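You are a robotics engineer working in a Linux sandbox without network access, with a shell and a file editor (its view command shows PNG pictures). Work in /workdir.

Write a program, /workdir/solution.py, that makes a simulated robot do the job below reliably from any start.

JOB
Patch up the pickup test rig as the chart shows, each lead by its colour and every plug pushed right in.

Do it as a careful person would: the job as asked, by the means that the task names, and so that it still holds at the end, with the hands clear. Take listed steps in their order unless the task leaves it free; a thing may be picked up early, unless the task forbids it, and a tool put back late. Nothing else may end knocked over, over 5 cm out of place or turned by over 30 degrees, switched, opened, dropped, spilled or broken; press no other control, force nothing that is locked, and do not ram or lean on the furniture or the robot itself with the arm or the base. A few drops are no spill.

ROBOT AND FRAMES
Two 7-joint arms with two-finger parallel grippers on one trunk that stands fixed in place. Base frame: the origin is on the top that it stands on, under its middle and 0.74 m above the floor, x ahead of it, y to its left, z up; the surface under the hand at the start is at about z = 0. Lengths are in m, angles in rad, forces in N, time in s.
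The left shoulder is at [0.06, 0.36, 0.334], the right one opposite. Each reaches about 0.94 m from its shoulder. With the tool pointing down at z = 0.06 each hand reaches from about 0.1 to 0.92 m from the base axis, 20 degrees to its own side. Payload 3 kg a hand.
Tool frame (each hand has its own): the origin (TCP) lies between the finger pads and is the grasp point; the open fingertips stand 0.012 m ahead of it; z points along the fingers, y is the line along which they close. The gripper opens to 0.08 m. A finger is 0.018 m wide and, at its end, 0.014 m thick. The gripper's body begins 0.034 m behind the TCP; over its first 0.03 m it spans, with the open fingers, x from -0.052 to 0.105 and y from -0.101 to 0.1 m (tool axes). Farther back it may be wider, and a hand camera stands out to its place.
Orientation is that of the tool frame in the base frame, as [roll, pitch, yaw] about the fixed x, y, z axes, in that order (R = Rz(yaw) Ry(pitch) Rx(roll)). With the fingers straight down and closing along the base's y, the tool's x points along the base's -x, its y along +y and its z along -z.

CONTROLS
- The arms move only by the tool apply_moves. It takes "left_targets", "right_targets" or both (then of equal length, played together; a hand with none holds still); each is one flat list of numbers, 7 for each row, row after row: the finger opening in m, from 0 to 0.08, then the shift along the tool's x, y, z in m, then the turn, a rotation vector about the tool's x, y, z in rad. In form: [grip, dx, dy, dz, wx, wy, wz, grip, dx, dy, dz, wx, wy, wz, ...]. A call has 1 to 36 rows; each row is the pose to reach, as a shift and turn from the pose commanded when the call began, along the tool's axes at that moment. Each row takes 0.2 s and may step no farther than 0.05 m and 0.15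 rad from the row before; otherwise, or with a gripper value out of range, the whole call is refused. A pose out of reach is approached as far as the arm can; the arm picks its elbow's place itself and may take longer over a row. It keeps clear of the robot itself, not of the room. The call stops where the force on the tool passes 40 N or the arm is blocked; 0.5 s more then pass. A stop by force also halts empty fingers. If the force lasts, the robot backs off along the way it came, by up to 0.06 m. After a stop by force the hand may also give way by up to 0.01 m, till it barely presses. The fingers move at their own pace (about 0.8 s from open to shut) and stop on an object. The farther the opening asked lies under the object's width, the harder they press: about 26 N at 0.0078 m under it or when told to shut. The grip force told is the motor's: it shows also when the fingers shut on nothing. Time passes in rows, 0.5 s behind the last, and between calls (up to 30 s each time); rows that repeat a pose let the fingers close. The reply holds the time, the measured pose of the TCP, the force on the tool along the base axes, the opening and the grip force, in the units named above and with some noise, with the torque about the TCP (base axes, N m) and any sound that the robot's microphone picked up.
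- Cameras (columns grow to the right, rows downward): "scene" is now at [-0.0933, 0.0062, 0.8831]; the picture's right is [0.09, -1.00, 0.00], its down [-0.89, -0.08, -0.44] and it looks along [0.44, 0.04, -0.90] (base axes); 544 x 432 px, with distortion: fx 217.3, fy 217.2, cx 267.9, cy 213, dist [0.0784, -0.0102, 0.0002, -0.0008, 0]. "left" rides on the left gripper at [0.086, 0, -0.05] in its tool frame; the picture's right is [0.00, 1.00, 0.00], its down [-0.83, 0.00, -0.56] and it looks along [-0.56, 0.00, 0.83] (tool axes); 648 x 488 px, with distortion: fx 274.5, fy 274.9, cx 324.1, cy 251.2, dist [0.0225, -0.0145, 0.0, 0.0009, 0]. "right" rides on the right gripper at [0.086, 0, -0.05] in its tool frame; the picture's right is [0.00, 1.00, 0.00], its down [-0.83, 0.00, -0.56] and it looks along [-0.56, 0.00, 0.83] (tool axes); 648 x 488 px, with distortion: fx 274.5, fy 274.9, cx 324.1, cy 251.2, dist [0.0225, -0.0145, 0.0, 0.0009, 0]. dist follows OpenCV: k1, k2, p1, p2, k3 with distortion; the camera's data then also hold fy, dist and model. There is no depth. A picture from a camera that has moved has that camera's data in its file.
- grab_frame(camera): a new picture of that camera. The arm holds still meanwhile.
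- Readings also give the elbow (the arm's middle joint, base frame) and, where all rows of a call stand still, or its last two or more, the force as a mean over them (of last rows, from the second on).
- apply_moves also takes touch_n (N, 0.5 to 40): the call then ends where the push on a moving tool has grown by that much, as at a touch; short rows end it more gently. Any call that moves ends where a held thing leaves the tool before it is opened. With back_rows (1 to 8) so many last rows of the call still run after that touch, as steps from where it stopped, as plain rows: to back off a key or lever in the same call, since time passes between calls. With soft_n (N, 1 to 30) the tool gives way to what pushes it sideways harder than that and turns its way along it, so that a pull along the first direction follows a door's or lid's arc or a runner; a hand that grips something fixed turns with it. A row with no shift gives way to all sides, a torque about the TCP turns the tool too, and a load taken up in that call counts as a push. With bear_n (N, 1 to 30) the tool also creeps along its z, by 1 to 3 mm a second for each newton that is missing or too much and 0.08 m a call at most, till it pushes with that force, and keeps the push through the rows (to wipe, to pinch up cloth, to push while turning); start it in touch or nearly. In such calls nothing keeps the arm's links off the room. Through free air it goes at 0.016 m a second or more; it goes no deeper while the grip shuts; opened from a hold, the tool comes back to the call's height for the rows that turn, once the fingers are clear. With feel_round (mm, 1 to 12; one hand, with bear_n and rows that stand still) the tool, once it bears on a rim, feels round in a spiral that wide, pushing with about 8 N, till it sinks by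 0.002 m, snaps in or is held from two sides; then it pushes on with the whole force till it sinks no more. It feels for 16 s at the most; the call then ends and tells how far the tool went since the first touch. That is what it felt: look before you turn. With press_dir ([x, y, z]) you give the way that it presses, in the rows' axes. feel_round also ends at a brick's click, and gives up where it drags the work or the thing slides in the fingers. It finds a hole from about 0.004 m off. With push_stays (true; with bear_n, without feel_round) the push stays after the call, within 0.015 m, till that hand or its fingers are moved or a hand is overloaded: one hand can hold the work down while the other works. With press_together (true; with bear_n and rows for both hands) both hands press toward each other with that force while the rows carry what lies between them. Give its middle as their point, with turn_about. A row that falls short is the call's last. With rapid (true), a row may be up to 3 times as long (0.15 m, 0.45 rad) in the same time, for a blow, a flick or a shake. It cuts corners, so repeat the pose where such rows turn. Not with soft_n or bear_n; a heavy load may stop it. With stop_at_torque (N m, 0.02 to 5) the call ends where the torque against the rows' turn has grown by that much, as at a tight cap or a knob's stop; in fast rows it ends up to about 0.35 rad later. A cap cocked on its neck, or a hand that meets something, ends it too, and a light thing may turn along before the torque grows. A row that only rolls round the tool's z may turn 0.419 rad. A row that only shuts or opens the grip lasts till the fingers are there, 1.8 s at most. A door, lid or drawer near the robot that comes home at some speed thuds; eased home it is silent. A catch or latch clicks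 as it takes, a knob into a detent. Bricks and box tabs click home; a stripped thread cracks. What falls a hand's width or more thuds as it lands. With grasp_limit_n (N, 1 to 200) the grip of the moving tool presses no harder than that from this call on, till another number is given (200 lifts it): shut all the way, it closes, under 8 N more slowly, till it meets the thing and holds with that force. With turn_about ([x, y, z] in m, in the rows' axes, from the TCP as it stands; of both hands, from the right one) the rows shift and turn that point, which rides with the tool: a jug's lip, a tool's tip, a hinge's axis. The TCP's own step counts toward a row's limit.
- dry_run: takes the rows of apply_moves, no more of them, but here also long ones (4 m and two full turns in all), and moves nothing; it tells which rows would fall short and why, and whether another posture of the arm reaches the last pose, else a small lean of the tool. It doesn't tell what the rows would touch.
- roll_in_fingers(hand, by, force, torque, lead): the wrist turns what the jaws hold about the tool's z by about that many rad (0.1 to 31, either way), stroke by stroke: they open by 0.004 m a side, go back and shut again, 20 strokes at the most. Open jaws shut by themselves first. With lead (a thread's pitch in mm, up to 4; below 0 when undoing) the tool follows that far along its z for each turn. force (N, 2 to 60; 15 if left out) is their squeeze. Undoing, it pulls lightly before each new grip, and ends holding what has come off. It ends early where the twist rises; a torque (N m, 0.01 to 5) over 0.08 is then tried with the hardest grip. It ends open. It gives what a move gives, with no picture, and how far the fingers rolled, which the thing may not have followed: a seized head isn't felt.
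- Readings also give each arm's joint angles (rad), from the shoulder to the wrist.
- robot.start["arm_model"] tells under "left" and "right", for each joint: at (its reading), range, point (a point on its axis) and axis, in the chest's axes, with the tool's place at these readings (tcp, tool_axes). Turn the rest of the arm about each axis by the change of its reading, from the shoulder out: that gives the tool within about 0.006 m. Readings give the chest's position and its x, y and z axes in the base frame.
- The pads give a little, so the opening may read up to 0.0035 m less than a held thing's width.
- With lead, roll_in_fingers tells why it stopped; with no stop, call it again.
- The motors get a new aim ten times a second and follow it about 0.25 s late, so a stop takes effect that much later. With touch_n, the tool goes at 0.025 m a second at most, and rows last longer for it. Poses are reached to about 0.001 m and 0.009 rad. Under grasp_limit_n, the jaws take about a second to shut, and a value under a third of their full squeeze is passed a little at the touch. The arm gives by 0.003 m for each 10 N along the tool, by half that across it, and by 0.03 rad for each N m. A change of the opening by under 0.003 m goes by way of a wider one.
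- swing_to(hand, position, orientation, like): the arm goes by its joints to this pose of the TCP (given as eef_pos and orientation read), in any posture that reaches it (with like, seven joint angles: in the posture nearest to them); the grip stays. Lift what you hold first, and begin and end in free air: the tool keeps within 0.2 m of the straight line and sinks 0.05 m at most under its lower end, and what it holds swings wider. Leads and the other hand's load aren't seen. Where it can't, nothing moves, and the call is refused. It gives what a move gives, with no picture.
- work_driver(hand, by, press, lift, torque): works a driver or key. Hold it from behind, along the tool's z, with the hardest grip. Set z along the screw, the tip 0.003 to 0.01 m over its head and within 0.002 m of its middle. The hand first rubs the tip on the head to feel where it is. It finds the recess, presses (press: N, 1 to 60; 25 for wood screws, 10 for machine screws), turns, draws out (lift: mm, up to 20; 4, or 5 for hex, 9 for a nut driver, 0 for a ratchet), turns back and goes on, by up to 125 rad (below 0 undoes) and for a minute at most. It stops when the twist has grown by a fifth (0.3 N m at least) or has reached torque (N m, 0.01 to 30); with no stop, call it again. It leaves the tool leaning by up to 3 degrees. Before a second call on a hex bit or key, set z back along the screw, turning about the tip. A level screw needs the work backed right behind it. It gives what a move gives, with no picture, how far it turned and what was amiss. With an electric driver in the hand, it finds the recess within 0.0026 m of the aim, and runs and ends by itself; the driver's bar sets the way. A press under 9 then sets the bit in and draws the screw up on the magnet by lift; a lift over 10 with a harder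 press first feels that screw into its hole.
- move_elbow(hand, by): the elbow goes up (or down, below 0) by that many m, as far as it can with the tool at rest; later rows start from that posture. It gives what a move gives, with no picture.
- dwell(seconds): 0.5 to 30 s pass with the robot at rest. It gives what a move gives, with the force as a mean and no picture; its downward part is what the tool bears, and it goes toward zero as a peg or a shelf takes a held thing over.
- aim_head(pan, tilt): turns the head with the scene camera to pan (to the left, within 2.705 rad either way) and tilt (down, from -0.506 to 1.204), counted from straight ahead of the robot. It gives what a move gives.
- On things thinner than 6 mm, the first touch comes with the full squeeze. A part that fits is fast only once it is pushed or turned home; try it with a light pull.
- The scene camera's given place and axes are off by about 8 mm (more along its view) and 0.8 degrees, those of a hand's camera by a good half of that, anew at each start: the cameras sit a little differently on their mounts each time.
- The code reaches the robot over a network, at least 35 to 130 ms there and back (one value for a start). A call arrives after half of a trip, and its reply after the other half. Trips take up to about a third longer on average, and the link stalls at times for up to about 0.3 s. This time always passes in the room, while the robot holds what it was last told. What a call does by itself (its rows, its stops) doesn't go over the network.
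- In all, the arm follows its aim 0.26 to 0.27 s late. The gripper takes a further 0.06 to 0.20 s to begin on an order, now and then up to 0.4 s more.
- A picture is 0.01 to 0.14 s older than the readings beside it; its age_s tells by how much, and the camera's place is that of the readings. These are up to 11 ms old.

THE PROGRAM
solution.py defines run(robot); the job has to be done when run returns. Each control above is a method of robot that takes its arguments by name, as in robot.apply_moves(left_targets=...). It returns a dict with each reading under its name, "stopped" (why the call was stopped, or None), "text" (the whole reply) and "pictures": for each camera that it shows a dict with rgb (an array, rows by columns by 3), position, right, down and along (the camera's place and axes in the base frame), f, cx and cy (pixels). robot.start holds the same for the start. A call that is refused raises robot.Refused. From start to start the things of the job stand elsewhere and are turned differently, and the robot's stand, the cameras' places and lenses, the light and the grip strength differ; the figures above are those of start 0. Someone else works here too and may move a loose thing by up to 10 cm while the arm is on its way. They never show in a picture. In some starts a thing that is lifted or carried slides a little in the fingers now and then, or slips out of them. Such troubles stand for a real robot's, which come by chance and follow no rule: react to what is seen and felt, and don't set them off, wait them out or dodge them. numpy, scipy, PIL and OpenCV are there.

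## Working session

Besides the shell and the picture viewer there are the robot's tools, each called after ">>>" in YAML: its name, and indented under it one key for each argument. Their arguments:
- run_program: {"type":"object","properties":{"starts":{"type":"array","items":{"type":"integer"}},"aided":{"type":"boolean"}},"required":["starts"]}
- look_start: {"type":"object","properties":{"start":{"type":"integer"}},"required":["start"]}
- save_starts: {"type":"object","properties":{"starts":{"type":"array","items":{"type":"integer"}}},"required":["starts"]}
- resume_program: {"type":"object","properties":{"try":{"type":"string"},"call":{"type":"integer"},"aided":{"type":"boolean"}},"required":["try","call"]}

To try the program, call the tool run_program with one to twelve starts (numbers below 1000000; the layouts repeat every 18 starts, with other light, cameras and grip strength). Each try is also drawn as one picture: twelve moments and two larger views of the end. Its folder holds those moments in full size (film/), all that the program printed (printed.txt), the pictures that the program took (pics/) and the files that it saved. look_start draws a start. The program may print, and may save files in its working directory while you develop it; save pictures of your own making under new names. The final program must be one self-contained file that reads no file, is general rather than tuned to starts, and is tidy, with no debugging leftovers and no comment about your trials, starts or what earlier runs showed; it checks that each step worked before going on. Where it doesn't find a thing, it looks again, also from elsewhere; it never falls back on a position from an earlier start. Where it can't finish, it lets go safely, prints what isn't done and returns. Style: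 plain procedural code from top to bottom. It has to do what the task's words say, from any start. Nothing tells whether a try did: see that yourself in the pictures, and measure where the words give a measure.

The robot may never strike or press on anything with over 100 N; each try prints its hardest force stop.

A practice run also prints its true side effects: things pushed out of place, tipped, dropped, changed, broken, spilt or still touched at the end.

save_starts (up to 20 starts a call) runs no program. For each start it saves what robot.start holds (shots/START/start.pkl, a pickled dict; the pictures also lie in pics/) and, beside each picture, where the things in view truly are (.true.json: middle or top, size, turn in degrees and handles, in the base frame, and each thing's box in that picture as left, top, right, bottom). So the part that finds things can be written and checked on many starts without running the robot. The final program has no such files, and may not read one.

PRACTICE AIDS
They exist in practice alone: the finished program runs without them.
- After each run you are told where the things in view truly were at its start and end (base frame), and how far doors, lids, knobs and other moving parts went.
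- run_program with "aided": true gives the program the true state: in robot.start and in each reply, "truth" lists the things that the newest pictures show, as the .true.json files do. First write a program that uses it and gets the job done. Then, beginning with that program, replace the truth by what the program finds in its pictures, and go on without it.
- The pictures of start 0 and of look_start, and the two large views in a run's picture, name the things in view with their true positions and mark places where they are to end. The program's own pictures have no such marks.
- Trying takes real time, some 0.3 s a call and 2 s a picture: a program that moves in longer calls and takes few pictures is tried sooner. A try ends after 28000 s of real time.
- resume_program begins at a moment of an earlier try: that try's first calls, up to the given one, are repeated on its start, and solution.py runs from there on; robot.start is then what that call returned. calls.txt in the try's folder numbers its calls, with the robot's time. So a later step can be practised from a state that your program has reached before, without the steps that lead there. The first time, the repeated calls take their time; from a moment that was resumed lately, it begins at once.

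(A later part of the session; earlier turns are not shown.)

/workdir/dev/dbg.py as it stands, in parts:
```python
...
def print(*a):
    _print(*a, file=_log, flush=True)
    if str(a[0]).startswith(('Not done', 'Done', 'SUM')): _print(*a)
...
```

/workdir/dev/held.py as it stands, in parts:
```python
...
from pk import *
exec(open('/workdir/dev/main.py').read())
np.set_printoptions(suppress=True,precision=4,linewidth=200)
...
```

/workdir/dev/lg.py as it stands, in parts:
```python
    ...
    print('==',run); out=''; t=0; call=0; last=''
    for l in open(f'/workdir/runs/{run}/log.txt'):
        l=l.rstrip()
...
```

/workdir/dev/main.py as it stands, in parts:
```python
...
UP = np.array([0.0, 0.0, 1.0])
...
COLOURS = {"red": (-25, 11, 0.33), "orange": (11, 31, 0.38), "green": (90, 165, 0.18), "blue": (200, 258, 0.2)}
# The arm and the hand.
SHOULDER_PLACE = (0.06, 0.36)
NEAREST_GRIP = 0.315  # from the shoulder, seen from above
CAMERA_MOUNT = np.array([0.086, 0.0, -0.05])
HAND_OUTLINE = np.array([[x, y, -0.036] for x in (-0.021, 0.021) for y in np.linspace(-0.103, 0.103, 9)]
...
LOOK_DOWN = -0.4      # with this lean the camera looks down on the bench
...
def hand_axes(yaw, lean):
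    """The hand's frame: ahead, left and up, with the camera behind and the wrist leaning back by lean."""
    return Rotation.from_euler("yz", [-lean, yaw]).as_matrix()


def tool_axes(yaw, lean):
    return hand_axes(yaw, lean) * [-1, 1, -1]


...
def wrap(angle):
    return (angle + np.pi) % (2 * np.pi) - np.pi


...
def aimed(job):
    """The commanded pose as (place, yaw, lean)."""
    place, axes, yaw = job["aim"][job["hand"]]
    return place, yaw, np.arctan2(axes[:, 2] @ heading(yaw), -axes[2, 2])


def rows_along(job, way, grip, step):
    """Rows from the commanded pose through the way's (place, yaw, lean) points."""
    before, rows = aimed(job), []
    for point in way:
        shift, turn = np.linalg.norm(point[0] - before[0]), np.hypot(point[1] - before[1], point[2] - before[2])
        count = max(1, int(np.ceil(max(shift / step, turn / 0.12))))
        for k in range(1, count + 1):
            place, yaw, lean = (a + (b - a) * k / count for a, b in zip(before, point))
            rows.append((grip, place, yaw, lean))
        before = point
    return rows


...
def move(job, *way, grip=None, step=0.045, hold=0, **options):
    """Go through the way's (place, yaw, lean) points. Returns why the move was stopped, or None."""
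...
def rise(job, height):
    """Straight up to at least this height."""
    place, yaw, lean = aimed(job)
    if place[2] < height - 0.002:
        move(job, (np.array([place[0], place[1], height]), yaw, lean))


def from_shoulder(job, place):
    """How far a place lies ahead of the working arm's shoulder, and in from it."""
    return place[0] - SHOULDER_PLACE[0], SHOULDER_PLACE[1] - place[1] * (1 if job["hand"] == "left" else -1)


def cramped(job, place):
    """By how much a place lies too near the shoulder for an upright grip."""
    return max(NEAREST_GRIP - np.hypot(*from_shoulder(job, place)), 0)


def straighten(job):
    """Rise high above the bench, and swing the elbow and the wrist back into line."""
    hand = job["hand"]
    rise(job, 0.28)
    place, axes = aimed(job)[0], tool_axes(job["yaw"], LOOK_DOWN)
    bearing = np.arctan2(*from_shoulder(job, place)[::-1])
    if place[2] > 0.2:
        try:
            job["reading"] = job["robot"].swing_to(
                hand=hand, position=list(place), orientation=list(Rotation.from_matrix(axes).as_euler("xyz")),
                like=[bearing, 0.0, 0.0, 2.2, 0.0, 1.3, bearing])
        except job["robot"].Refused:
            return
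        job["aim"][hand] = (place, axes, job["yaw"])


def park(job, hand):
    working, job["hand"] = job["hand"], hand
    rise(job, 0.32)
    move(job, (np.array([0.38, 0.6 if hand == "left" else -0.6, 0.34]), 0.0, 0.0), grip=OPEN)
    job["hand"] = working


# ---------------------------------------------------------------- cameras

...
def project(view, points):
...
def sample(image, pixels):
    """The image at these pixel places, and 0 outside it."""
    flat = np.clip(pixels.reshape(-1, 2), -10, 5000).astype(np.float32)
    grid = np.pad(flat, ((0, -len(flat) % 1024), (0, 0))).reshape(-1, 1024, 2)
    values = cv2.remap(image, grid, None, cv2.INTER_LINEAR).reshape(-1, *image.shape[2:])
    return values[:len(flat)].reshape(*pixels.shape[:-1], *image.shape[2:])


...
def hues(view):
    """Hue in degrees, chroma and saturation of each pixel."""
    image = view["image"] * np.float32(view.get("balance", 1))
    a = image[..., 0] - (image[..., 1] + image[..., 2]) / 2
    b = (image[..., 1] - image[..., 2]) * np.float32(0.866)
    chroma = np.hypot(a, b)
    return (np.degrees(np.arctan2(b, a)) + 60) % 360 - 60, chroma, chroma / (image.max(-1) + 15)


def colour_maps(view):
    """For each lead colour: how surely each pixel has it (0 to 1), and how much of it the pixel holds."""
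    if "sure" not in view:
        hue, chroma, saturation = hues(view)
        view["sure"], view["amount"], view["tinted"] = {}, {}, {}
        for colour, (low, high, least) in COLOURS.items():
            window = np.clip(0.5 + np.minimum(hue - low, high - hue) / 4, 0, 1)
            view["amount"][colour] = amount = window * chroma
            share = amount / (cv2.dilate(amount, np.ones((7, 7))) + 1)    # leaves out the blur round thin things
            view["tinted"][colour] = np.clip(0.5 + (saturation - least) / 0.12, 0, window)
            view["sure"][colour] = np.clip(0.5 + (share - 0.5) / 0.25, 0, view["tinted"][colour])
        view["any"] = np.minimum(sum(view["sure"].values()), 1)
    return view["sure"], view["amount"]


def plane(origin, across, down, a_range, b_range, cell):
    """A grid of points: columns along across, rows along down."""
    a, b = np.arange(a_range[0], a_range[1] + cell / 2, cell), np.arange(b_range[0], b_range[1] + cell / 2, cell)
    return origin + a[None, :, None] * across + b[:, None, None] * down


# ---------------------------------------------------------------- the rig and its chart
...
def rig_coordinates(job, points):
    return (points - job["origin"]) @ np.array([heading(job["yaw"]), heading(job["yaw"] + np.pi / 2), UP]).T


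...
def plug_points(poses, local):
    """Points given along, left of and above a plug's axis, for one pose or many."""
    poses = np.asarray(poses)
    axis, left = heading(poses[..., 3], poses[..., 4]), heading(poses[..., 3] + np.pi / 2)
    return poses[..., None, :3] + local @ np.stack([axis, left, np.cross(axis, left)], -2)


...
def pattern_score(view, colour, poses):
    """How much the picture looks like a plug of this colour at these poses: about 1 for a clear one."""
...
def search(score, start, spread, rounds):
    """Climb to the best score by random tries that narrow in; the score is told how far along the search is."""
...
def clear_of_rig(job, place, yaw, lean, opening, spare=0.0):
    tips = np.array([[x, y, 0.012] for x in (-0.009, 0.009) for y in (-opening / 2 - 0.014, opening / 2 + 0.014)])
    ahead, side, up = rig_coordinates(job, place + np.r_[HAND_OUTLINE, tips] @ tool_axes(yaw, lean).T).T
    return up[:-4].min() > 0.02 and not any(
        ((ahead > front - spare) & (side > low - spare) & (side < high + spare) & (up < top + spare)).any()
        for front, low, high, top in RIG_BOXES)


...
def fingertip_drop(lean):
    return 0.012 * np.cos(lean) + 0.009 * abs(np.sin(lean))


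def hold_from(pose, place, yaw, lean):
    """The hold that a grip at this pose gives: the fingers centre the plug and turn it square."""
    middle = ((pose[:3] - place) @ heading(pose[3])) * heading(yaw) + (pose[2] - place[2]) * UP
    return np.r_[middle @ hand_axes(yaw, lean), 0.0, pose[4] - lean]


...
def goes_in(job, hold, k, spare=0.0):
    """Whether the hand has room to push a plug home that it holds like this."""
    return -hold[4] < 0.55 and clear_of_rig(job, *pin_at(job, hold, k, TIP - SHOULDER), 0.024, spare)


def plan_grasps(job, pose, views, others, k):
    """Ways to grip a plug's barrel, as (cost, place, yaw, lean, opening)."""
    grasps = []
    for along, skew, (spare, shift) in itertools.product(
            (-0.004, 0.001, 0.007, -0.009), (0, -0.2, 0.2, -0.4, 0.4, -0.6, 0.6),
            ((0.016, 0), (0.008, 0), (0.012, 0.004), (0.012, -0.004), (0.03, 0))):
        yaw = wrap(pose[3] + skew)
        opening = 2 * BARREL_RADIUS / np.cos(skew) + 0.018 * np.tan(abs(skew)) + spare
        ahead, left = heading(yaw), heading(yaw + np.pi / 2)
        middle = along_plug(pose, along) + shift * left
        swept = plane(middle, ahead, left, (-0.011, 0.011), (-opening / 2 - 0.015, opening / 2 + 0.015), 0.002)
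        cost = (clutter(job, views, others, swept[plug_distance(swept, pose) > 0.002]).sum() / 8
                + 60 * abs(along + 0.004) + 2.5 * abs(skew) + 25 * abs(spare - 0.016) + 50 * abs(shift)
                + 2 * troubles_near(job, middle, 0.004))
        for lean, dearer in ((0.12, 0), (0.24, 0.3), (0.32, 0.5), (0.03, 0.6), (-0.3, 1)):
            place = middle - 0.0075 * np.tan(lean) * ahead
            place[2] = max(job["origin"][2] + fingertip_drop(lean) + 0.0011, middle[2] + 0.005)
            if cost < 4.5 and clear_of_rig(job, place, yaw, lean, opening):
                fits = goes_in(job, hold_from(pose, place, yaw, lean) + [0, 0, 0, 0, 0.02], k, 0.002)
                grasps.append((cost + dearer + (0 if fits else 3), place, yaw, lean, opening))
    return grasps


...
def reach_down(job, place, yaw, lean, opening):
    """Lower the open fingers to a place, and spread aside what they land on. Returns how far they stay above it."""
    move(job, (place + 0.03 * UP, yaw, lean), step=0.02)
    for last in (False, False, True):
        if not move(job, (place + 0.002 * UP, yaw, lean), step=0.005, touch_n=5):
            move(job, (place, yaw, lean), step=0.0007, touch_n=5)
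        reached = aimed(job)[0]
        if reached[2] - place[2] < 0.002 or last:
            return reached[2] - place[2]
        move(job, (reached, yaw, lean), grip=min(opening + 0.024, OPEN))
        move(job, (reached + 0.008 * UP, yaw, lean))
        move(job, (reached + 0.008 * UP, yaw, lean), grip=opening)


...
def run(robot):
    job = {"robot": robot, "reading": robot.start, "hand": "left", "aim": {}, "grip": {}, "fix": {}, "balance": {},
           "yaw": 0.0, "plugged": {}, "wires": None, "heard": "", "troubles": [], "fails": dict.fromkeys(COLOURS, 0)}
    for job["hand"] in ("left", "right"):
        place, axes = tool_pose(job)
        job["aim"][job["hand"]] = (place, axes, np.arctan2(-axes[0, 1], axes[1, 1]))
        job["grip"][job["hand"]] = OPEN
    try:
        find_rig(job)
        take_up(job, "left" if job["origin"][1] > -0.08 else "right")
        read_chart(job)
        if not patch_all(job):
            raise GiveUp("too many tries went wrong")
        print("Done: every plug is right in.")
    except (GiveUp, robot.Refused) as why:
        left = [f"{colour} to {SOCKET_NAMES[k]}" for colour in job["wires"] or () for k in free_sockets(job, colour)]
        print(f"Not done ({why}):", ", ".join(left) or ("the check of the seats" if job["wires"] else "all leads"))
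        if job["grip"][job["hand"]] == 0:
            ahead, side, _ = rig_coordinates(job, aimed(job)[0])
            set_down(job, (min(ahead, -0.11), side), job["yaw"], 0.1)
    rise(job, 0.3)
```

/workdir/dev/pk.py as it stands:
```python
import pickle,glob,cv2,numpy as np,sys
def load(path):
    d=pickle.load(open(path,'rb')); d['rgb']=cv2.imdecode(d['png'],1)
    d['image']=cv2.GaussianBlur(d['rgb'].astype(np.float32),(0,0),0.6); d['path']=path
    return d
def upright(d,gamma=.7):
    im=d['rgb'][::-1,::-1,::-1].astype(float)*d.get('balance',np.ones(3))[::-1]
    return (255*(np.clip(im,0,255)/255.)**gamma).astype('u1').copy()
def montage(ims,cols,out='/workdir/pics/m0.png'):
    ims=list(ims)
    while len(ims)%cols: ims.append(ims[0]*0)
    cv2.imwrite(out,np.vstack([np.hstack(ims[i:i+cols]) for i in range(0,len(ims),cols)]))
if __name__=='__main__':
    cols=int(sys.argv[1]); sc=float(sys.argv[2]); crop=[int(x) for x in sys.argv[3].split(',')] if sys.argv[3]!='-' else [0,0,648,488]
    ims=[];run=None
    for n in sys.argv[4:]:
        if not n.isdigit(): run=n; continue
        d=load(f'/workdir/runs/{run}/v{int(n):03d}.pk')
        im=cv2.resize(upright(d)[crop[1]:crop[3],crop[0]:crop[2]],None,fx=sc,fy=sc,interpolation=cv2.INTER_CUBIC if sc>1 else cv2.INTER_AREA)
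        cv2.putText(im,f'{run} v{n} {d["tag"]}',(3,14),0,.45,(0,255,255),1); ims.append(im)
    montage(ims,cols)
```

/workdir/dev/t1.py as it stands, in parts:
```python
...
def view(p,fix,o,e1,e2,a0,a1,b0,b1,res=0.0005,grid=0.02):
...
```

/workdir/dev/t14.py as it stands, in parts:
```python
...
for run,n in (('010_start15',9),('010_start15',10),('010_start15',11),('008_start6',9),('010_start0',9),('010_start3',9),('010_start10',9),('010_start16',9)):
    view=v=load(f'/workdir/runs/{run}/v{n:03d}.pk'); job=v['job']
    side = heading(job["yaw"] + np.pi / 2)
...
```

View /workdir/pics/m0.png

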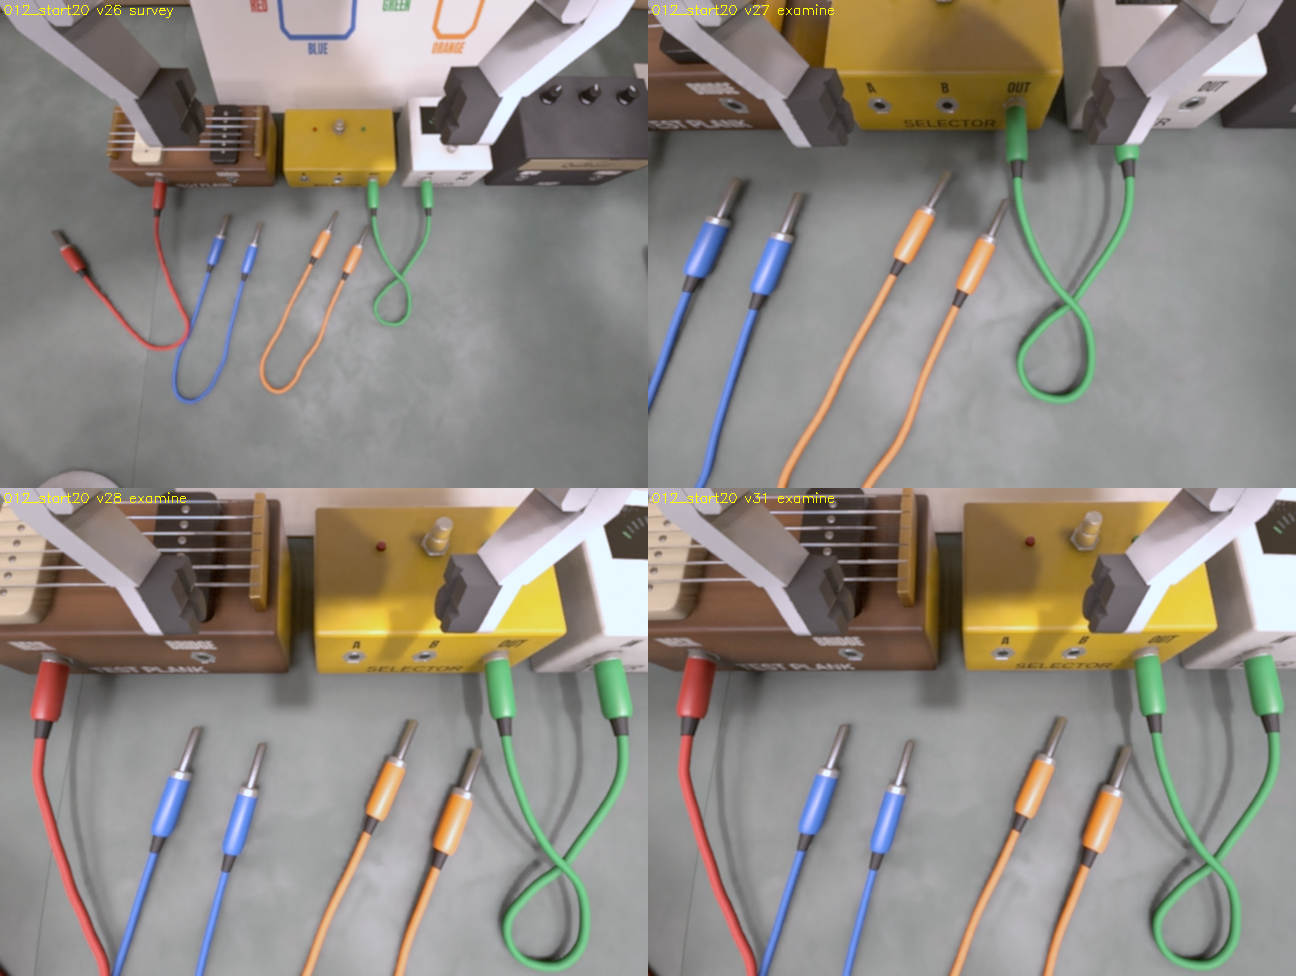

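```bash
cd /workdir && cat > dev/t20.py <<'E'
import sys; sys.path.insert(0,'/workdir/dev')
from pk import *; from main import *
ims=[]
for n in (27,28,29):
    d=load(f'/workdir/runs/012_start20/v{n:03d}.pk')
    h,c,s=hues(d); su=colour_maps(d)[0]['orange']
    print(d['balance'])
    f=lambda a: cv2.cvtColor(np.clip(a[::-1,::-1],0,255).astype('u1'),cv2.COLOR_GRAY2BGR)
    row=[upright(d),f(su*255),f(s*255),f(h*5)]
    ims+=[cv2.resize(i[160:400,220:520],None,fx=1.2,fy=1.2) for i in row]
    p=project(d,plug_points(np.array([0.3927,0.0858,0.0082,np.radians(-26),0]),np.array([[0,b,0] for b in np.linspace(-.008,.008,11)])))
    print(sample(d['image'],p).round().astype(int).tolist()); print(sample(h,p).round(),sample(s,p).round(2),sample(su,p).round(2))
montage(ims,4)
E
python dev/t20.py
```

```text
[0.88760394 0.9665958  1.1921611 ]
[[126, 92, 68], [193, 98, 43], [250, 131, 45], [254, 155, 69], [254, 181, 110], [255, 201, 139], [254, 184, 114], [254, 162, 79], [254, 146, 60], [222, 123, 61], [147, 110, 80]]
[13. 21. 26. 28. 28. 28. 28. 28. 27. 22. 17.] [0.21 0.56 0.62 0.51 0.34 0.22 0.32 0.47 0.56 0.51 0.21] [0.   0.93 1.   1.   0.23 0.   0.12 1.   1.   0.97 0.  ]
[0.88760394 0.9665958  1.1921611 ]
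[[149, 123, 97], [215, 135, 78], [254, 163, 72], [254, 185, 103], [255, 213, 147], [255, 203, 134], [254, 169, 83], [255, 145, 48], [251, 121, 27], [185, 84, 28], [93, 60, 40]]
[ 9. 22. 31. 33. 37. 33. 31. 30. 26. 21. 17.] [0.1  0.41 0.5  0.37 0.19 0.24 0.46 0.61 0.69 0.64 0.31] [0.   0.74 0.57 0.   0.   0.   0.08 0.87 1.   0.98 0.  ]
[0.88760394 0.9665958  1.1921611 ]
[[162, 112, 77], [203, 124, 71], [239, 144, 74], [252, 166, 90], [255, 185, 111], [255, 191, 117], [255, 179, 101], [253, 159, 78], [241, 140, 66], [206, 121, 66], [162, 110, 73]]
[17. 21. 24. 27. 30. 31. 30. 28. 25. 21. 18.] [0.28 0.42 0.47 0.42 0.34 0.31 0.38 0.48 0.51 0.46 0.31] [0.14 0.78 1.   0.8  0.16 0.   0.5  1.   1.   0.9  0.23]
```

View /workdir/pics/m0.png

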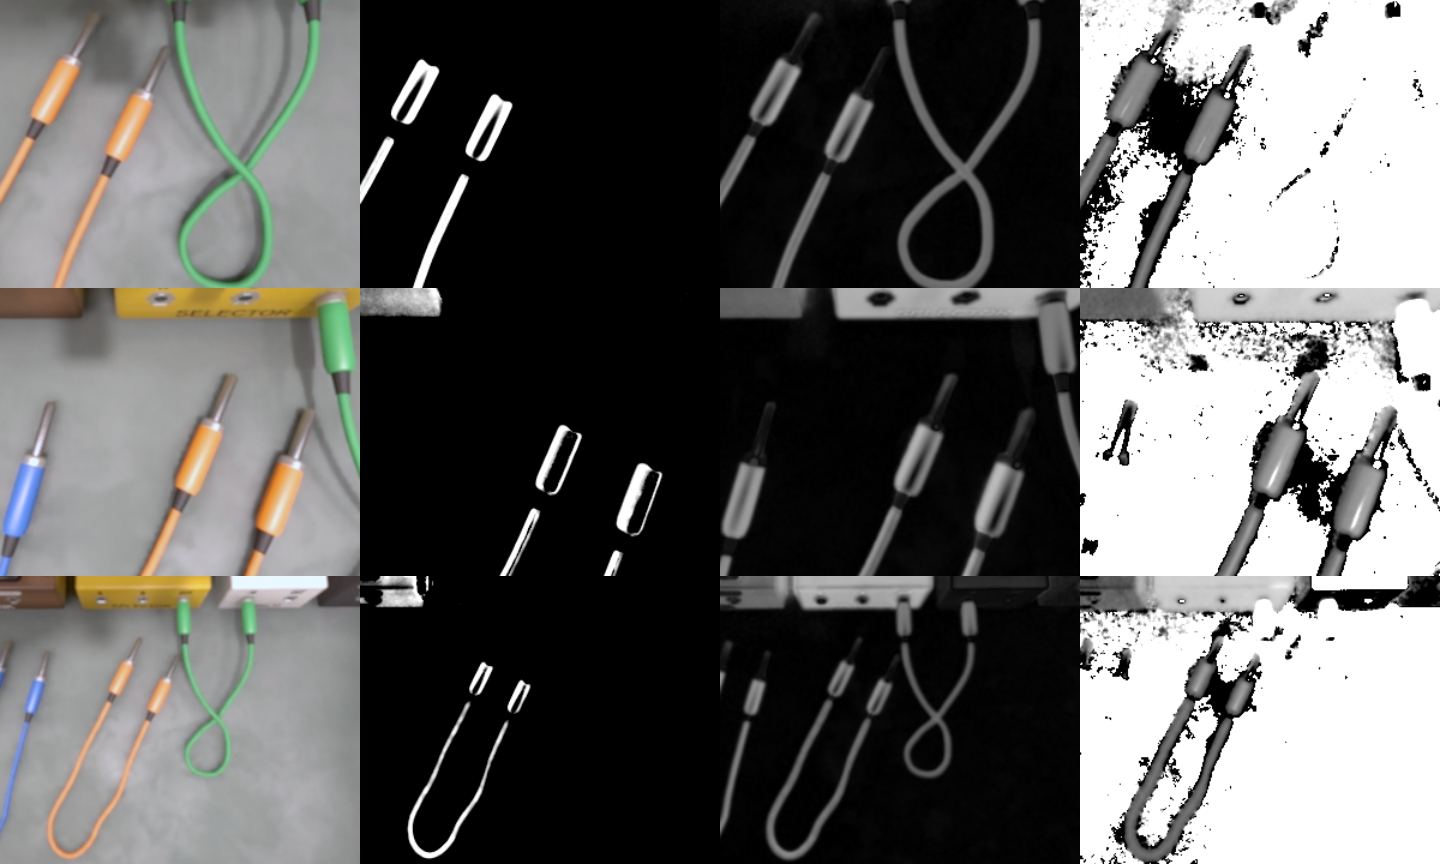

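```bash
cd /workdir && python - <<'E'
import pickle,numpy as np,glob
s=pickle.load(open(sorted(glob.glob('shots/*/start.pkl'))[0],'rb'))
m=s['arm_model']['left']
print(type(m)); 
import pprint; pprint.pprint(m,width=160)
E
grep -h "swing" runs/012_*/log.txt | wc -l; ls runs/012_start24 | head -20; sed -n 244,252p runs/012_start24/calls.txt | cut -c1-200
```

```text
<class 'dict'>
{'at': [0.0651, 0.11118, 0.06021, 1.98566, -0.00768, 1.04493, 0.12863],
 'axis': [[0.0, 0.0, -1.0],
          [0.0651, 0.9979, 0.0],
          [-0.1108, 0.0072, -0.9938],
          [0.1245, 0.9922, -0.0067],
          [-0.8577, 0.111, 0.5019],
          [0.1283, 0.9917, -0.0001],
          [0.0, 0.0001, 1.0]],
 'point': [[0.06, 0.36, 0.0],
           [0.06, 0.36, 0.0],
           [0.095, 0.3577, 0.3141],
           [0.1763, 0.3474, 0.3049],
           [0.5469, 0.3001, 0.1835],
           [0.5469, 0.3001, 0.1835],
           [0.6341, 0.2888, 0.0766]],
 'range': [[-2.86234, 2.86234], [-1.72788, 1.72788], [-2.86234, 2.86234], [0.10472, 3.03687], [-2.86234, 2.86234], [-0.57596, 3.12414], [-3.64774, 2.07694]],
 'slides': [False, False, False, False, False, False, False],
 'tcp': [0.6342, 0.2888, -0.0234],
 'tool_axes': [[-1.0, 0.0, 0.0], [0.0, 1.0, -0.0001], [0.0, -0.0001, -1.0]]}
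46
calls.txt
film
film.png
log.txt
pics
printed.txt
solution.py
v001.pk
v002.pk
v003.pk
v004.pk
v005.pk
v006.pk
v007.pk
v008.pk
v009.pk
v010.pk
v011.pk
v012.pk
v013.pk
244 386.8 s dry_run
245 386.9 s dry_run
246 391.7 s apply_moves
247 393.2 s apply_moves
248 394.8 s apply_moves
249 395.7 s apply_moves
250 396.6 s apply_moves
251 396.7 s grab_frame
252 398.1 s apply_moves
```

```bash
cd /workdir && cat > dev/fk.py <<'E'
import pickle,numpy as np,glob,re,sys
from scipy.spatial.transform import Rotation as R
s=pickle.load(open(sorted(glob.glob('/workdir/shots/*/start.pkl'))[0],'rb'))
m=s['arm_model']['left']
def fk(q):
    Rm=np.eye(3); t=np.zeros(3); pts=[]
    for a,p,d in zip(m['axis'],m['point'],np.array(q)-m['at']):
        pts.append(Rm@np.array(p)+t+[0,0,.334])
        r=R.from_rotvec(np.array(a)*d).as_matrix(); t=t+Rm@(np.array(p)-r@p); Rm=Rm@r
    return Rm@m['tcp']+t+[0,0,.334], Rm@np.array(m['tool_axes']).T, pts
if __name__=='__main__':
    for q4 in (2.6,2.7,2.8,2.9,2.95,3.0,3.037): print(q4, np.linalg.norm(fk([0,0,0,q4,0,1,0])[2][4]-[.06,.36,.334]).round(3))
    rows=[]
    for f in sorted(glob.glob('/workdir/runs/01[12]*/log.txt')):
        for l in open(f):
            g=re.match(r'    #(\d+) \S+ l n\d+ \[(.*?)\] F .*? q \[(.*?)\]',l)
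            if g:
                q=[float(x) for x in g[3].split()]; p=np.array(eval(g[2])); P,A,pts=fk(q)
                w=p-0.207*A[:,2]-[.06,.36,.334]
                rows.append((f.split('/')[3],int(g[1]),np.hypot(np.hypot(*w[:2])-.088,w[2]),q,p))
    d=np.array([r[2] for r in rows]); q=np.array([r[3] for r in rows])
    for lo in np.arange(.14,.36,.02):
        k=(d>=lo)&(d<lo+.02)
        if k.any(): print(f'{lo:.2f} n{k.sum()} |q5| pct',np.percentile(abs(q[k,4]),[10,50,90,100]).round(1),'q4',np.percentile(q[k,3],[10,50,90]).round(2),'q6',np.percentile(q[k,5],[0,10,50]).round(1))
    import collections
    print(collections.Counter(r[0] for r in rows if r[2]<.22))
    print(collections.Counter(r[0] for r in rows if abs(r[3][4])>1.7))
E
python dev/fk.py
```

```text
2.6 0.352
2.7 0.321
2.8 0.289
2.9 0.257
2.95 0.241
3.0 0.225
3.037 0.213
0.14 n1 |q5| pct [1.9 1.9 1.9 1.9] q4 [2.9 2.9 2.9] q6 [-0.4 -0.4 -0.4]
0.16 n10 |q5| pct [1.1 1.4 1.9 2.3] q4 [2.89 3.   3.  ] q6 [-0.3 -0.1  0.2]
0.18 n69 |q5| pct [1.1 1.1 1.8 2.2] q4 [2.9 3.  3. ] q6 [-0.2  0.1  0.6]
0.20 n141 |q5| pct [0.3 1.1 2.  2.9] q4 [2.7 2.9 3. ] q6 [-0.6 -0.4  0.2]
0.22 n158 |q5| pct [0.1 1.  1.9 2.4] q4 [2.8 2.9 3. ] q6 [-0.5 -0.3  0.2]
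0.24 n239 |q5| pct [0.1 0.8 1.5 2.8] q4 [2.7 2.8 2.9] q6 [-0.6 -0.1  0.1]
0.26 n281 |q5| pct [0.1 0.5 1.4 2.4] q4 [2.7 2.8 2.9] q6 [-0.6 -0.2  0.1]
0.28 n284 |q5| pct [0.1 0.5 1.2 1.8] q4 [2.7 2.7 2.8] q6 [-0.3 -0.1  0.1]
0.30 n332 |q5| pct [0.1 0.4 2.8 2.9] q4 [2.1 2.7 2.8] q6 [-0.6 -0.6 -0. ]
0.32 n268 |q5| pct [0.1 0.5 2.9 2.9] q4 [2.1 2.6 2.7] q6 [-0.6 -0.6  0.2]
0.34 n310 |q5| pct [0.1 0.3 1.2 2.9] q4 [2.5 2.5 2.6] q6 [-0.6  0.1  0.2]
Counter({'011_start6': 45, '012_start24': 16, '012_start25': 15, '011_start15': 13, '011_start7': 13, '011_start10': 11, '011_start1': 9, '011_start12': 9, '011_start3': 9, '011_start5': 9, '011_start8': 9, '011_start9': 9, '011_start4': 8, '012_start42': 8, '012_start54': 6, '011_start11': 5, '012_start105': 5, '012_start13': 4, '012_start201': 4, '012_start88': 4, '012_start20': 3, '012_start34': 3, '012_start14': 2, '012_start17': 2})
Counter({'012_start24': 156, '011_start10': 30, '012_start25': 10, '011_start6': 7, '011_start8': 6, '012_start42': 6, '011_start15': 4, '011_start7': 4, '011_start1': 3, '011_start3': 3, '011_start4': 3, '011_start5': 3, '012_start13': 3})
```

```bash
cd /workdir && cp dev/main.py dev/main_v4.py && python - <<'E'
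import re
s=open('dev/main.py').read()
def rep(a,b):
    global s
    assert s.count(a)==1,(s.count(a),a)
    s=s.replace(a,b)
rep('''    chroma = np.hypot(a, b)
''','''    chroma = np.hypot(a, b) * np.clip((240 - view["image"].min(-1)) / 40, 0, 1)    # overexposed white has no colour
''')
rep('''        hue, chroma, saturation = hues(view)
        view["sure"]''','''        hue, chroma, saturation = hues(view)
        glare = np.clip((view["image"] - 235) / 15, 0, 1)    # a highlight pales a colour, and turns orange to yellow
        hue, glare = hue - 7 * glare[..., 0], glare.max(-1)
        view["sure"]''')
rep('''            view["tinted"][colour] = np.clip(0.5 + (saturation - least) / 0.12, 0, window)
            view["sure"][colour] = np.clip(0.5 + (share - 0.5) / 0.25, 0, view["tinted"][colour])
''','''            view["tinted"][colour] = np.clip(0.5 + (saturation - least + glare * (least - 0.17)) / 0.12, 0, window)
            view["sure"][colour] = np.clip(0.5 + (share - 0.5 + 0.3 * glare) / 0.25, 0, view["tinted"][colour])
''')
open('dev/main.py','w').write(s)
E
cat > dev/t21.py <<'E'
# compare old and new colour maps on all examine views (pose from the log)
import sys,re,glob; sys.path.insert(0,'/workdir/dev')
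from pk import *; import main as new, main_v4 as old
from multiprocessing import Pool
def one(run):
    out=[]; views=[]; colour=None
    for l in open(run+'/log.txt'):
        if l.startswith('next_step'): colour=l.split()[1]
        if l.startswith('    view') and 'examine' in l: views.append(l.split()[1])
        m=re.match(r'fit_plug \((\S+) (\S+) (\S+) y(\S+) p(\S+)\)',l)
        if m:
            p=np.array([float(x) for x in m.groups()]); p[3:]=np.radians(p[3:])
            for v in views[-2:]:
                out.append((run.split('/')[-1],v,colour,*(float(M.pattern_score(load(f'{run}/{v}.pk'),colour,p)) for M in (old,new))))
    return out
if __name__=='__main__':
    R=sum(Pool(6).map(one,sorted(glob.glob('/workdir/runs/01[12]_*'))),[])
    for c in new.COLOURS:
        a=np.array([r[3:] for r in R if r[2]==c]); print(c,len(a),np.percentile(a,[0,2,10,50],axis=0).round(2).T.tolist())
    for r in sorted(R,key=lambda r:r[4]-r[3])[:6]: print(r)
    for r in sorted(R,key=lambda r:r[4])[:12]: print(r)
E
nproc; python dev/t21.py
```

```text
2
red 132 [[0.83, 0.92, 0.99, 1.01], [0.95, 0.99, 1.0, 1.01]]
orange 108 [[0.27, 0.37, 0.56, 1.0], [0.37, 0.52, 0.84, 1.0]]
green 96 [[0.96, 0.96, 0.98, 1.01], [0.96, 0.96, 0.98, 1.01]]
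blue 100 [[0.96, 0.97, 0.99, 1.0], [0.96, 0.97, 0.99, 1.0]]
('011_start7', 'v029', 'orange', 1.0082072019577026, 0.8031799793243408)
('011_start12', 'v026', 'orange', 0.9283949136734009, 0.8378115296363831)
('011_start12', 'v027', 'orange', 0.9539456963539124, 0.8756219148635864)
('012_start20', 'v045', 'orange', 1.0228391885757446, 0.9496936202049255)
('011_start4', 'v033', 'orange', 0.9684070944786072, 0.8975146412849426)
('011_start11', 'v026', 'orange', 0.9526376128196716, 0.9182621240615845)
('012_start24', 'v085', 'orange', 0.37014949321746826, 0.37014949321746826)
('012_start24', 'v086', 'orange', 0.4090816080570221, 0.4090816080570221)
('012_start20', 'v036', 'orange', 0.26663342118263245, 0.5114050507545471)
('012_start24', 'v075', 'orange', 0.5596775412559509, 0.5596775412559509)
('012_start24', 'v070', 'orange', 0.5611706972122192, 0.5611706972122192)
('012_start24', 'v071', 'orange', 0.5627928376197815, 0.5627928376197815)
('012_start24', 'v076', 'orange', 0.5682990550994873, 0.5682990550994873)
('012_start20', 'v028', 'orange', 0.2964155972003937, 0.7520698308944702)
('012_start20', 'v027', 'orange', 0.3890724778175354, 0.7608833909034729)
('011_start7', 'v029', 'orange', 1.0082072019577026, 0.8031799793243408)
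('011_start6', 'v016', 'orange', 0.7069330811500549, 0.8370199799537659)
('011_start12', 'v026', 'orange', 0.9283949136734009, 0.8378115296363831)
```

```bash
cd /workdir && cat > dev/t20.py <<'E'
import sys,re; sys.path.insert(0,'/workdir/dev')
from pk import *; from main import *
ims=[]
for a in sys.argv[1:]:
    run,n=a.split(':'); n=int(n)
    d=load(f'/workdir/runs/{run}/v{n:03d}.pk')
    L=open(f'/workdir/runs/{run}/log.txt').read(); m=re.search(r'fit_plug \((\S+) (\S+) (\S+) y(\S+) p(\S+)\)',L[L.index(f'view v{n:03d}'):])
    pose=np.array([float(x) for x in m.groups()]); pose[3:]=np.radians(pose[3:])
    h,c,s=hues(d); su=colour_maps(d)[0]
    print(a,d['balance'])
    c0=project(d,pose[:3]).astype(int)
    f=lambda a: np.clip(a[::-1,::-1],0,255).astype('u1')
    row=[upright(d),f(np.dstack([su['blue'],su['orange'],np.maximum(su['red'],su['orange'])])*255)]
    x,y=647-c0[0],487-c0[1]
    ims+=[cv2.resize(cv2.getRectSubPix(i,(140,140),(int(x),int(y))),None,fx=2.2,fy=2.2) for i in row]
    p=project(d,plug_points(pose,np.array([[0,b,0] for b in np.linspace(-.007,.007,9)])))
    print(sample(d['image'],p).round().astype(int).tolist()); print(sample(h,p).round(),sample(s,p).round(2),sample(su['orange'],p).round(2))
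montage(ims,4)
E
python dev/t20.py 011_start7:29 011_start12:26 012_start20:36 012_start20:28 011_start6:16 012_start20:45
```

```text
011_start7:29 [0.9158219 0.9472453 1.1731694]
[[116, 68, 35], [198, 91, 21], [224, 102, 25], [237, 116, 49], [244, 126, 64], [232, 113, 44], [213, 97, 23], [179, 82, 19], [101, 60, 32]]
[21. 23. 22. 19. 17. 20. 23. 23. 20.] [0.47 0.7  0.7  0.61 0.55 0.62 0.7  0.69 0.44] [0.15 1.   1.   1.   0.9  1.   1.   1.   0.  ]
011_start12:26 [0.88822705 0.9518928  1.2141477 ]
[[97, 55, 28], [177, 78, 16], [222, 100, 19], [238, 118, 42], [249, 139, 73], [247, 133, 63], [241, 118, 37], [225, 105, 26], [147, 83, 43]]
[20. 23. 24. 22. 19. 20. 23. 24. 20.] [0.44 0.7  0.71 0.62 0.49 0.54 0.64 0.68 0.47] [0.   1.   1.   1.   0.83 0.98 1.   1.   0.33]
012_start20:36 [0.88760394 0.9665958  1.1921611 ]
[[192, 106, 54], [252, 140, 45], [254, 170, 76], [254, 203, 127], [255, 220, 151], [254, 191, 110], [255, 168, 75], [249, 144, 59], [186, 123, 83]]
[20. 29. 33. 37. 43. 35. 32. 27. 17.] [0.49 0.62 0.49 0.27 0.17 0.34 0.49 0.55 0.32] [0.79 1.   1.   0.76 0.   1.   1.   1.   0.24]
012_start20:28 [0.88760394 0.9665958  1.1921611 ]
[[181, 123, 83], [251, 156, 70], [254, 180, 95], [255, 211, 144], [255, 203, 134], [254, 167, 79], [255, 141, 42], [242, 113, 26], [142, 68, 30]]
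[19. 29. 33. 36. 33. 31. 29. 25. 19.] [0.31 0.51 0.41 0.2  0.24 0.47 0.63 0.69 0.56] [0.1  1.   1.   0.71 0.96 1.   1.   1.   0.38]
011_start6:16 [0.90117097 0.955753   1.1847816 ]
[[151, 90, 50], [232, 117, 39], [250, 134, 54], [252, 152, 84], [255, 163, 102], [252, 147, 78], [244, 122, 40], [211, 98, 24], [129, 74, 40]]
[20. 23. 23. 21. 18. 21. 23. 24. 18.] [0.45 0.63 0.59 0.46 0.39 0.49 0.64 0.68 0.45] [0.35 1.   1.   0.96 0.57 0.98 1.   1.   0.25]
012_start20:45 [0.88760394 0.9665958  1.1921611 ]
[[132, 81, 51], [219, 99, 26], [246, 111, 30], [255, 130, 62], [255, 130, 62], [244, 110, 33], [227, 98, 18], [184, 78, 17], [98, 53, 27]]
[18. 23. 23. 20. 19. 22. 24. 23. 20.] [0.38 0.68 0.68 0.56 0.55 0.67 0.73 0.7  0.46] [0.04 1.   1.   0.88 0.85 1.   1.   1.   0.01]
```

View /workdir/pics/m0.png

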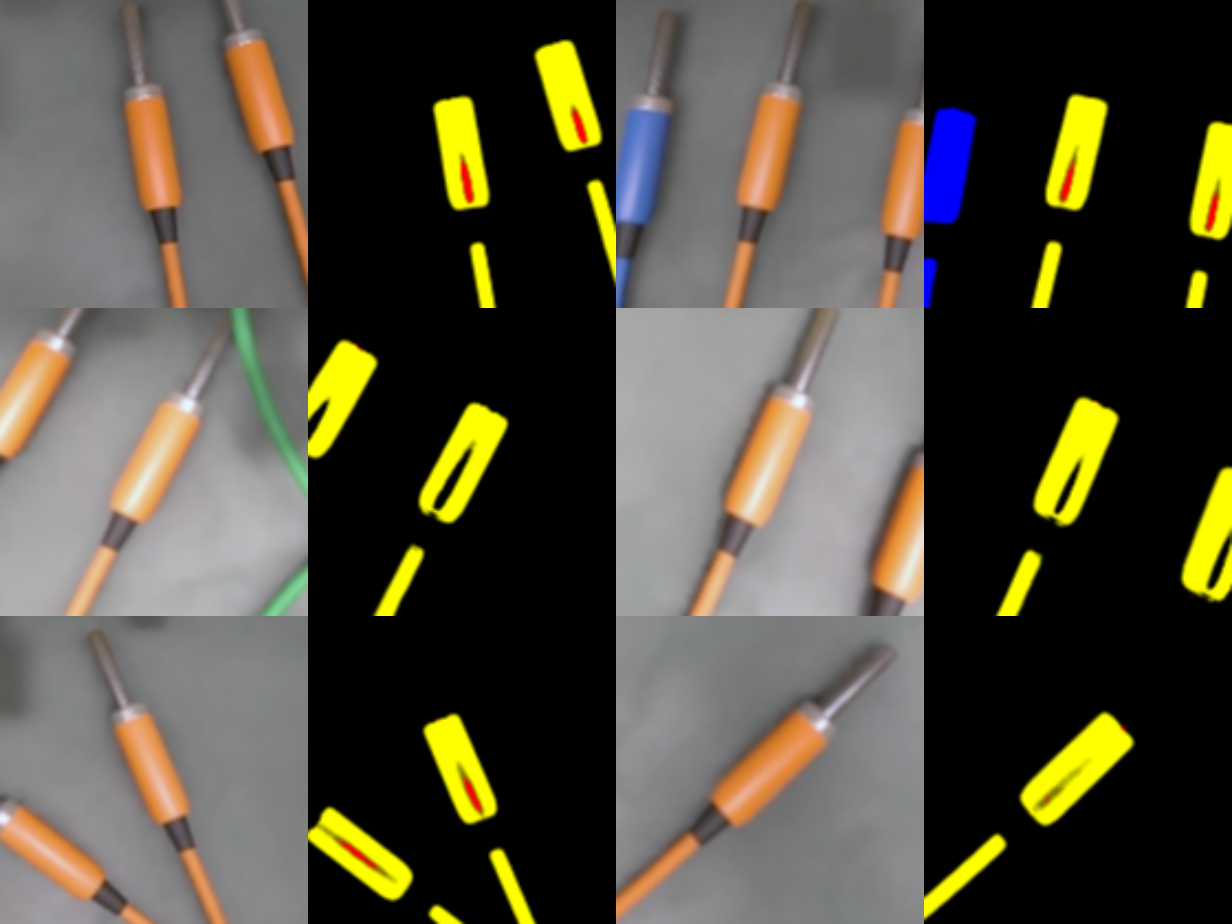

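```bash
cd /workdir && python - <<'E'
s=open('dev/main.py').read()
a=s.index('def colour_maps(view):'); b=s.index('def plane(')
s=s[:a]+'''def colour_maps(view):
    """For each lead colour: how surely each pixel has it (0 to 1), and how much of it the pixel holds."""
    if "sure" not in view:
        hue, chroma, saturation = hues(view)
        glare = np.clip((view["image"].max(-1) - 235) / 15, 0, 1)
        view["sure"], view["amount"], view["tinted"] = {}, {}, {}
        for colour, (low, high, least) in COLOURS.items():
            if colour == "orange":    # a highlight turns it pale and yellowish
                high, least = high + 8 * glare, least - 0.15 * glare
            window = np.clip(0.5 + np.minimum(hue - low, high - hue) / 4, 0, 1)
            view["amount"][colour] = amount = window * chroma
            share = amount / (cv2.dilate(amount, np.ones((7, 7))) + 1)    # leaves out the blur round thin things
            view["tinted"][colour] = np.clip(0.5 + (saturation - least) / 0.12, 0, window)
            sure = np.clip(0.5 + (share - 0.5) / 0.25, 0, view["tinted"][colour])
            flanked = cv2.morphologyEx(sure, cv2.MORPH_CLOSE, np.ones((11, 11)))
            view["sure"][colour] = np.maximum(sure, np.minimum(flanked, glare))
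        view["any"] = np.minimum(sum(view["sure"].values()), 1)
    return view["sure"], view["amount"]


'''+s[b:]
open('dev/main.py','w').write(s)
E
python dev/t21.py; python dev/t20.py 011_start7:29 011_start12:26 012_start20:36 012_start20:28 011_start6:16 012_start20:45 >/dev/null
```

```text
red 132 [[0.83, 0.92, 0.99, 1.01], [0.95, 0.99, 1.0, 1.01]]
orange 108 [[0.27, 0.37, 0.56, 1.0], [0.37, 0.56, 0.98, 1.01]]
green 96 [[0.96, 0.96, 0.98, 1.01], [0.96, 0.96, 0.98, 1.01]]
blue 100 [[0.96, 0.97, 0.99, 1.0], [0.96, 0.97, 0.99, 1.0]]
('011_start12', 'v041', 'blue', 1.041107416152954, 1.035957932472229)
('011_start15', 'v043', 'blue', 1.0017448663711548, 1.0014632940292358)
('012_start105', 'v042', 'blue', 1.008598804473877, 1.0085978507995605)
('011_start1', 'v011', 'red', 1.022065281867981, 1.022065281867981)
('011_start1', 'v012', 'red', 1.0064067840576172, 1.0064067840576172)
('011_start1', 'v016', 'orange', 1.0058938264846802, 1.0058938264846802)
('012_start24', 'v085', 'orange', 0.37014949321746826, 0.37014949321746826)
('012_start24', 'v086', 'orange', 0.4090816080570221, 0.4090816080570221)
('012_start24', 'v075', 'orange', 0.5596775412559509, 0.5596775412559509)
('012_start24', 'v070', 'orange', 0.5611706972122192, 0.5611706972122192)
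('012_start24', 'v071', 'orange', 0.5627928376197815, 0.5627928376197815)
('012_start24', 'v076', 'orange', 0.5682990550994873, 0.5682990550994873)
('011_start15', 'v018', 'orange', 0.7442446351051331, 0.9395744800567627)
('011_start6', 'v012', 'red', 0.9502106308937073, 0.9502106308937073)
('011_start11', 'v032', 'orange', 0.9518110156059265, 0.9518110156059265)
('012_start25', 'v046', 'blue', 0.9567641019821167, 0.9567641019821167)
('012_start25', 'v017', 'green', 0.958332896232605, 0.958332896232605)
('012_start201', 'v022', 'green', 0.9594839215278625, 0.9594839215278625)
```

View /workdir/pics/m0.png

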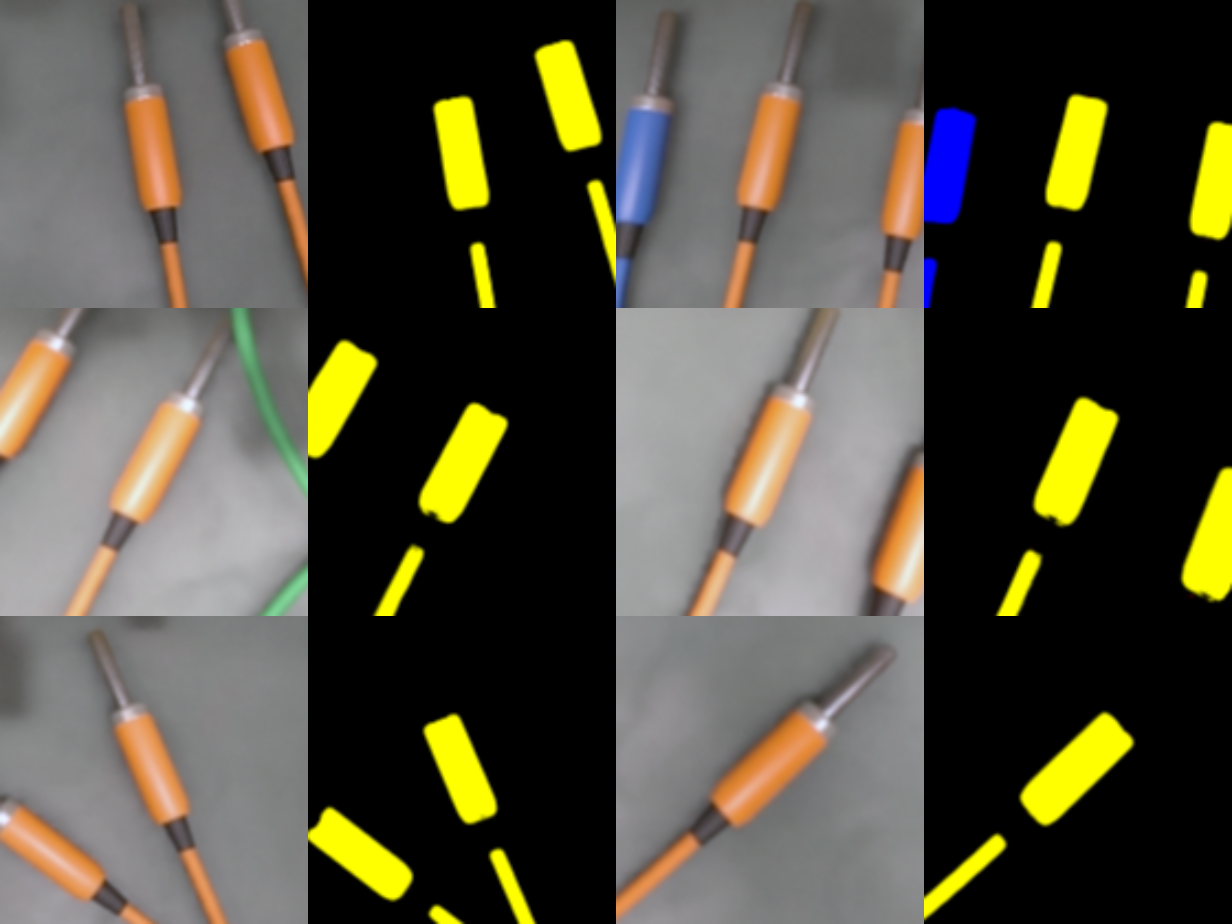

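```bash
cd /workdir && python - <<'E'
s=open('dev/main.py').read()
def rep(a,b):
    global s
    assert s.count(a)==1,(s.count(a),a)
    s=s.replace(a,b)
rep('''SHOULDER_PLACE = (0.06, 0.36)
NEAREST_GRIP = 0.315  # from the shoulder, seen from above
''','''ARM_ROOTS = {"left": np.array([0.06, 0.36, 0.334]), "right": np.array([0.06, -0.36, 0.334])}
WRIST_UP, WRIST_BACK = 0.207, 0.088    # where the wrist lies from the TCP
TIGHTEST_FOLD = 0.225    # from the arm's root to the wrist
NEAREST_GRIP = 0.315     # from the arm's root to the TCP, seen from above
''')
rep('''def rows_along(job, way, grip, step):''','''def with_elbow_room(job, place, yaw, lean):
    """A place that would fold the arm too tightly is moved outward, though not up to the rig."""
    wrist = place + WRIST_UP * hand_axes(yaw, lean)[:, 2] - ARM_ROOTS[job["hand"]]
    out = np.hypot(*wrist[:2])
    lacking = WRIST_BACK + np.sqrt(max(TIGHTEST_FOLD ** 2 - wrist[2] ** 2, 0)) - out
    room = -0.07 - rig_coordinates(job, place)[0]
    return place + max(min(lacking, room), 0) * wrist * [1, 1, 0] / out


def rows_along(job, way, grip, step):''')
rep('''            rows.append((grip, place, yaw, lean))''','''            rows.append((grip, with_elbow_room(job, place, yaw, lean), yaw, lean))''')
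a=s.index('def from_shoulder('); b=s.index('def park(')
s=s[:a]+'''def cramped(job, place):
    """By how much a place lies too near the arm's root for an upright grip."""
    return max(NEAREST_GRIP - np.hypot(*(place - ARM_ROOTS[job["hand"]])[:2]), 0)


def straighten(job):
    """Rise high above the bench, and swing the elbow and the wrist back into line."""
    hand = job["hand"]
    out = aimed(job)[0] - ARM_ROOTS[hand]
    outward = np.arctan2(out[1], out[0])
    rise(job, 0.28)
    place, yaw, _ = aimed(job)
    if place[2] < 0.25:    # a wrist that has flipped over can only rise with the fingers pointing outward
        move(job, (place + 0.03 * UP, yaw + wrap(outward - yaw), 0.3))
        move(job, (np.array([place[0], place[1], 0.28]), aimed(job)[1], 0.7))
    place, axes = aimed(job)[0], tool_axes(job["yaw"], LOOK_DOWN)
    if place[2] > 0.15:
        place = np.array([place[0], place[1], max(place[2], 0.28)])
        first = -outward if hand == "left" else outward
        try:
            job["reading"] = job["robot"].swing_to(
                hand=hand, position=list(place), orientation=list(Rotation.from_matrix(axes).as_euler("xyz")),
                like=[first, 0.0, 0.0, 2.2, 0.0, 1.3, first])
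        except job["robot"].Refused:
            return
        job["aim"][hand] = (place, axes, job["yaw"])


'''+s[b:]
rep('''"yaw": 0.0, "plugged": {}, "wires": None, "heard": "", "troubles": [], "fails": dict.fromkeys(COLOURS, 0)}''',
'''"origin": np.zeros(3), "yaw": 0.0, "plugged": {}, "wires": None, "heard": "", "troubles": [],
           "fails": dict.fromkeys(COLOURS, 0)}''')
rep('''fingertip_drop(lean) + 0.0011, middle[2] + 0.005)
            if cost < 4.5 and clear_of_rig(job, place, yaw, lean, opening):
                fits = goes_in(job, hold_from(pose, place, yaw, lean) + [0, 0, 0, 0, 0.02], k, 0.002)
''','''fingertip_drop(lean) + 0.0015, middle[2] + 0.005)
            if cost < 4.5 and clear_of_rig(job, place, yaw, lean, opening):
                fits = goes_in(job, hold_from(pose, place, yaw, lean) + [0, 0, 0, 0, 0.02], k, 0.002)
                dearer += 100 * np.linalg.norm(with_elbow_room(job, place + 0.02 * UP, yaw, lean)[:2] - place[:2])
''')
rep('''        if not move(job, (place + 0.002 * UP, yaw, lean), step=0.005, touch_n=5):
            move(job, (place, yaw, lean), step=0.0007, touch_n=5)
        reached = aimed(job)[0]
        if reached[2] - place[2] < 0.002 or last:
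            return reached[2] - place[2]
''','''        touched = (move(job, (place + 0.002 * UP, yaw, lean), step=0.005, touch_n=5)
                   or move(job, (place, yaw, lean), step=0.0007, touch_n=5))
        reached = aimed(job)[0]
        if reached[2] - place[2] < 0.002 or last:
            if touched:    # fingers that shut while they rest on the bench jam against it
                move(job, (reached + 0.001 * UP, yaw, lean))
            return reached[2] - place[2]
''')
open('dev/main.py','w').write(s)
E
grep -n "from_shoulder\|SHOULDER_PLACE" dev/main.py; cat runs/012_start24/calls.txt | sed -n 245,249p
```

```text
245 386.9 s dry_run
246 391.7 s apply_moves
247 393.2 s apply_moves
248 394.8 s apply_moves
249 395.7 s apply_moves
```

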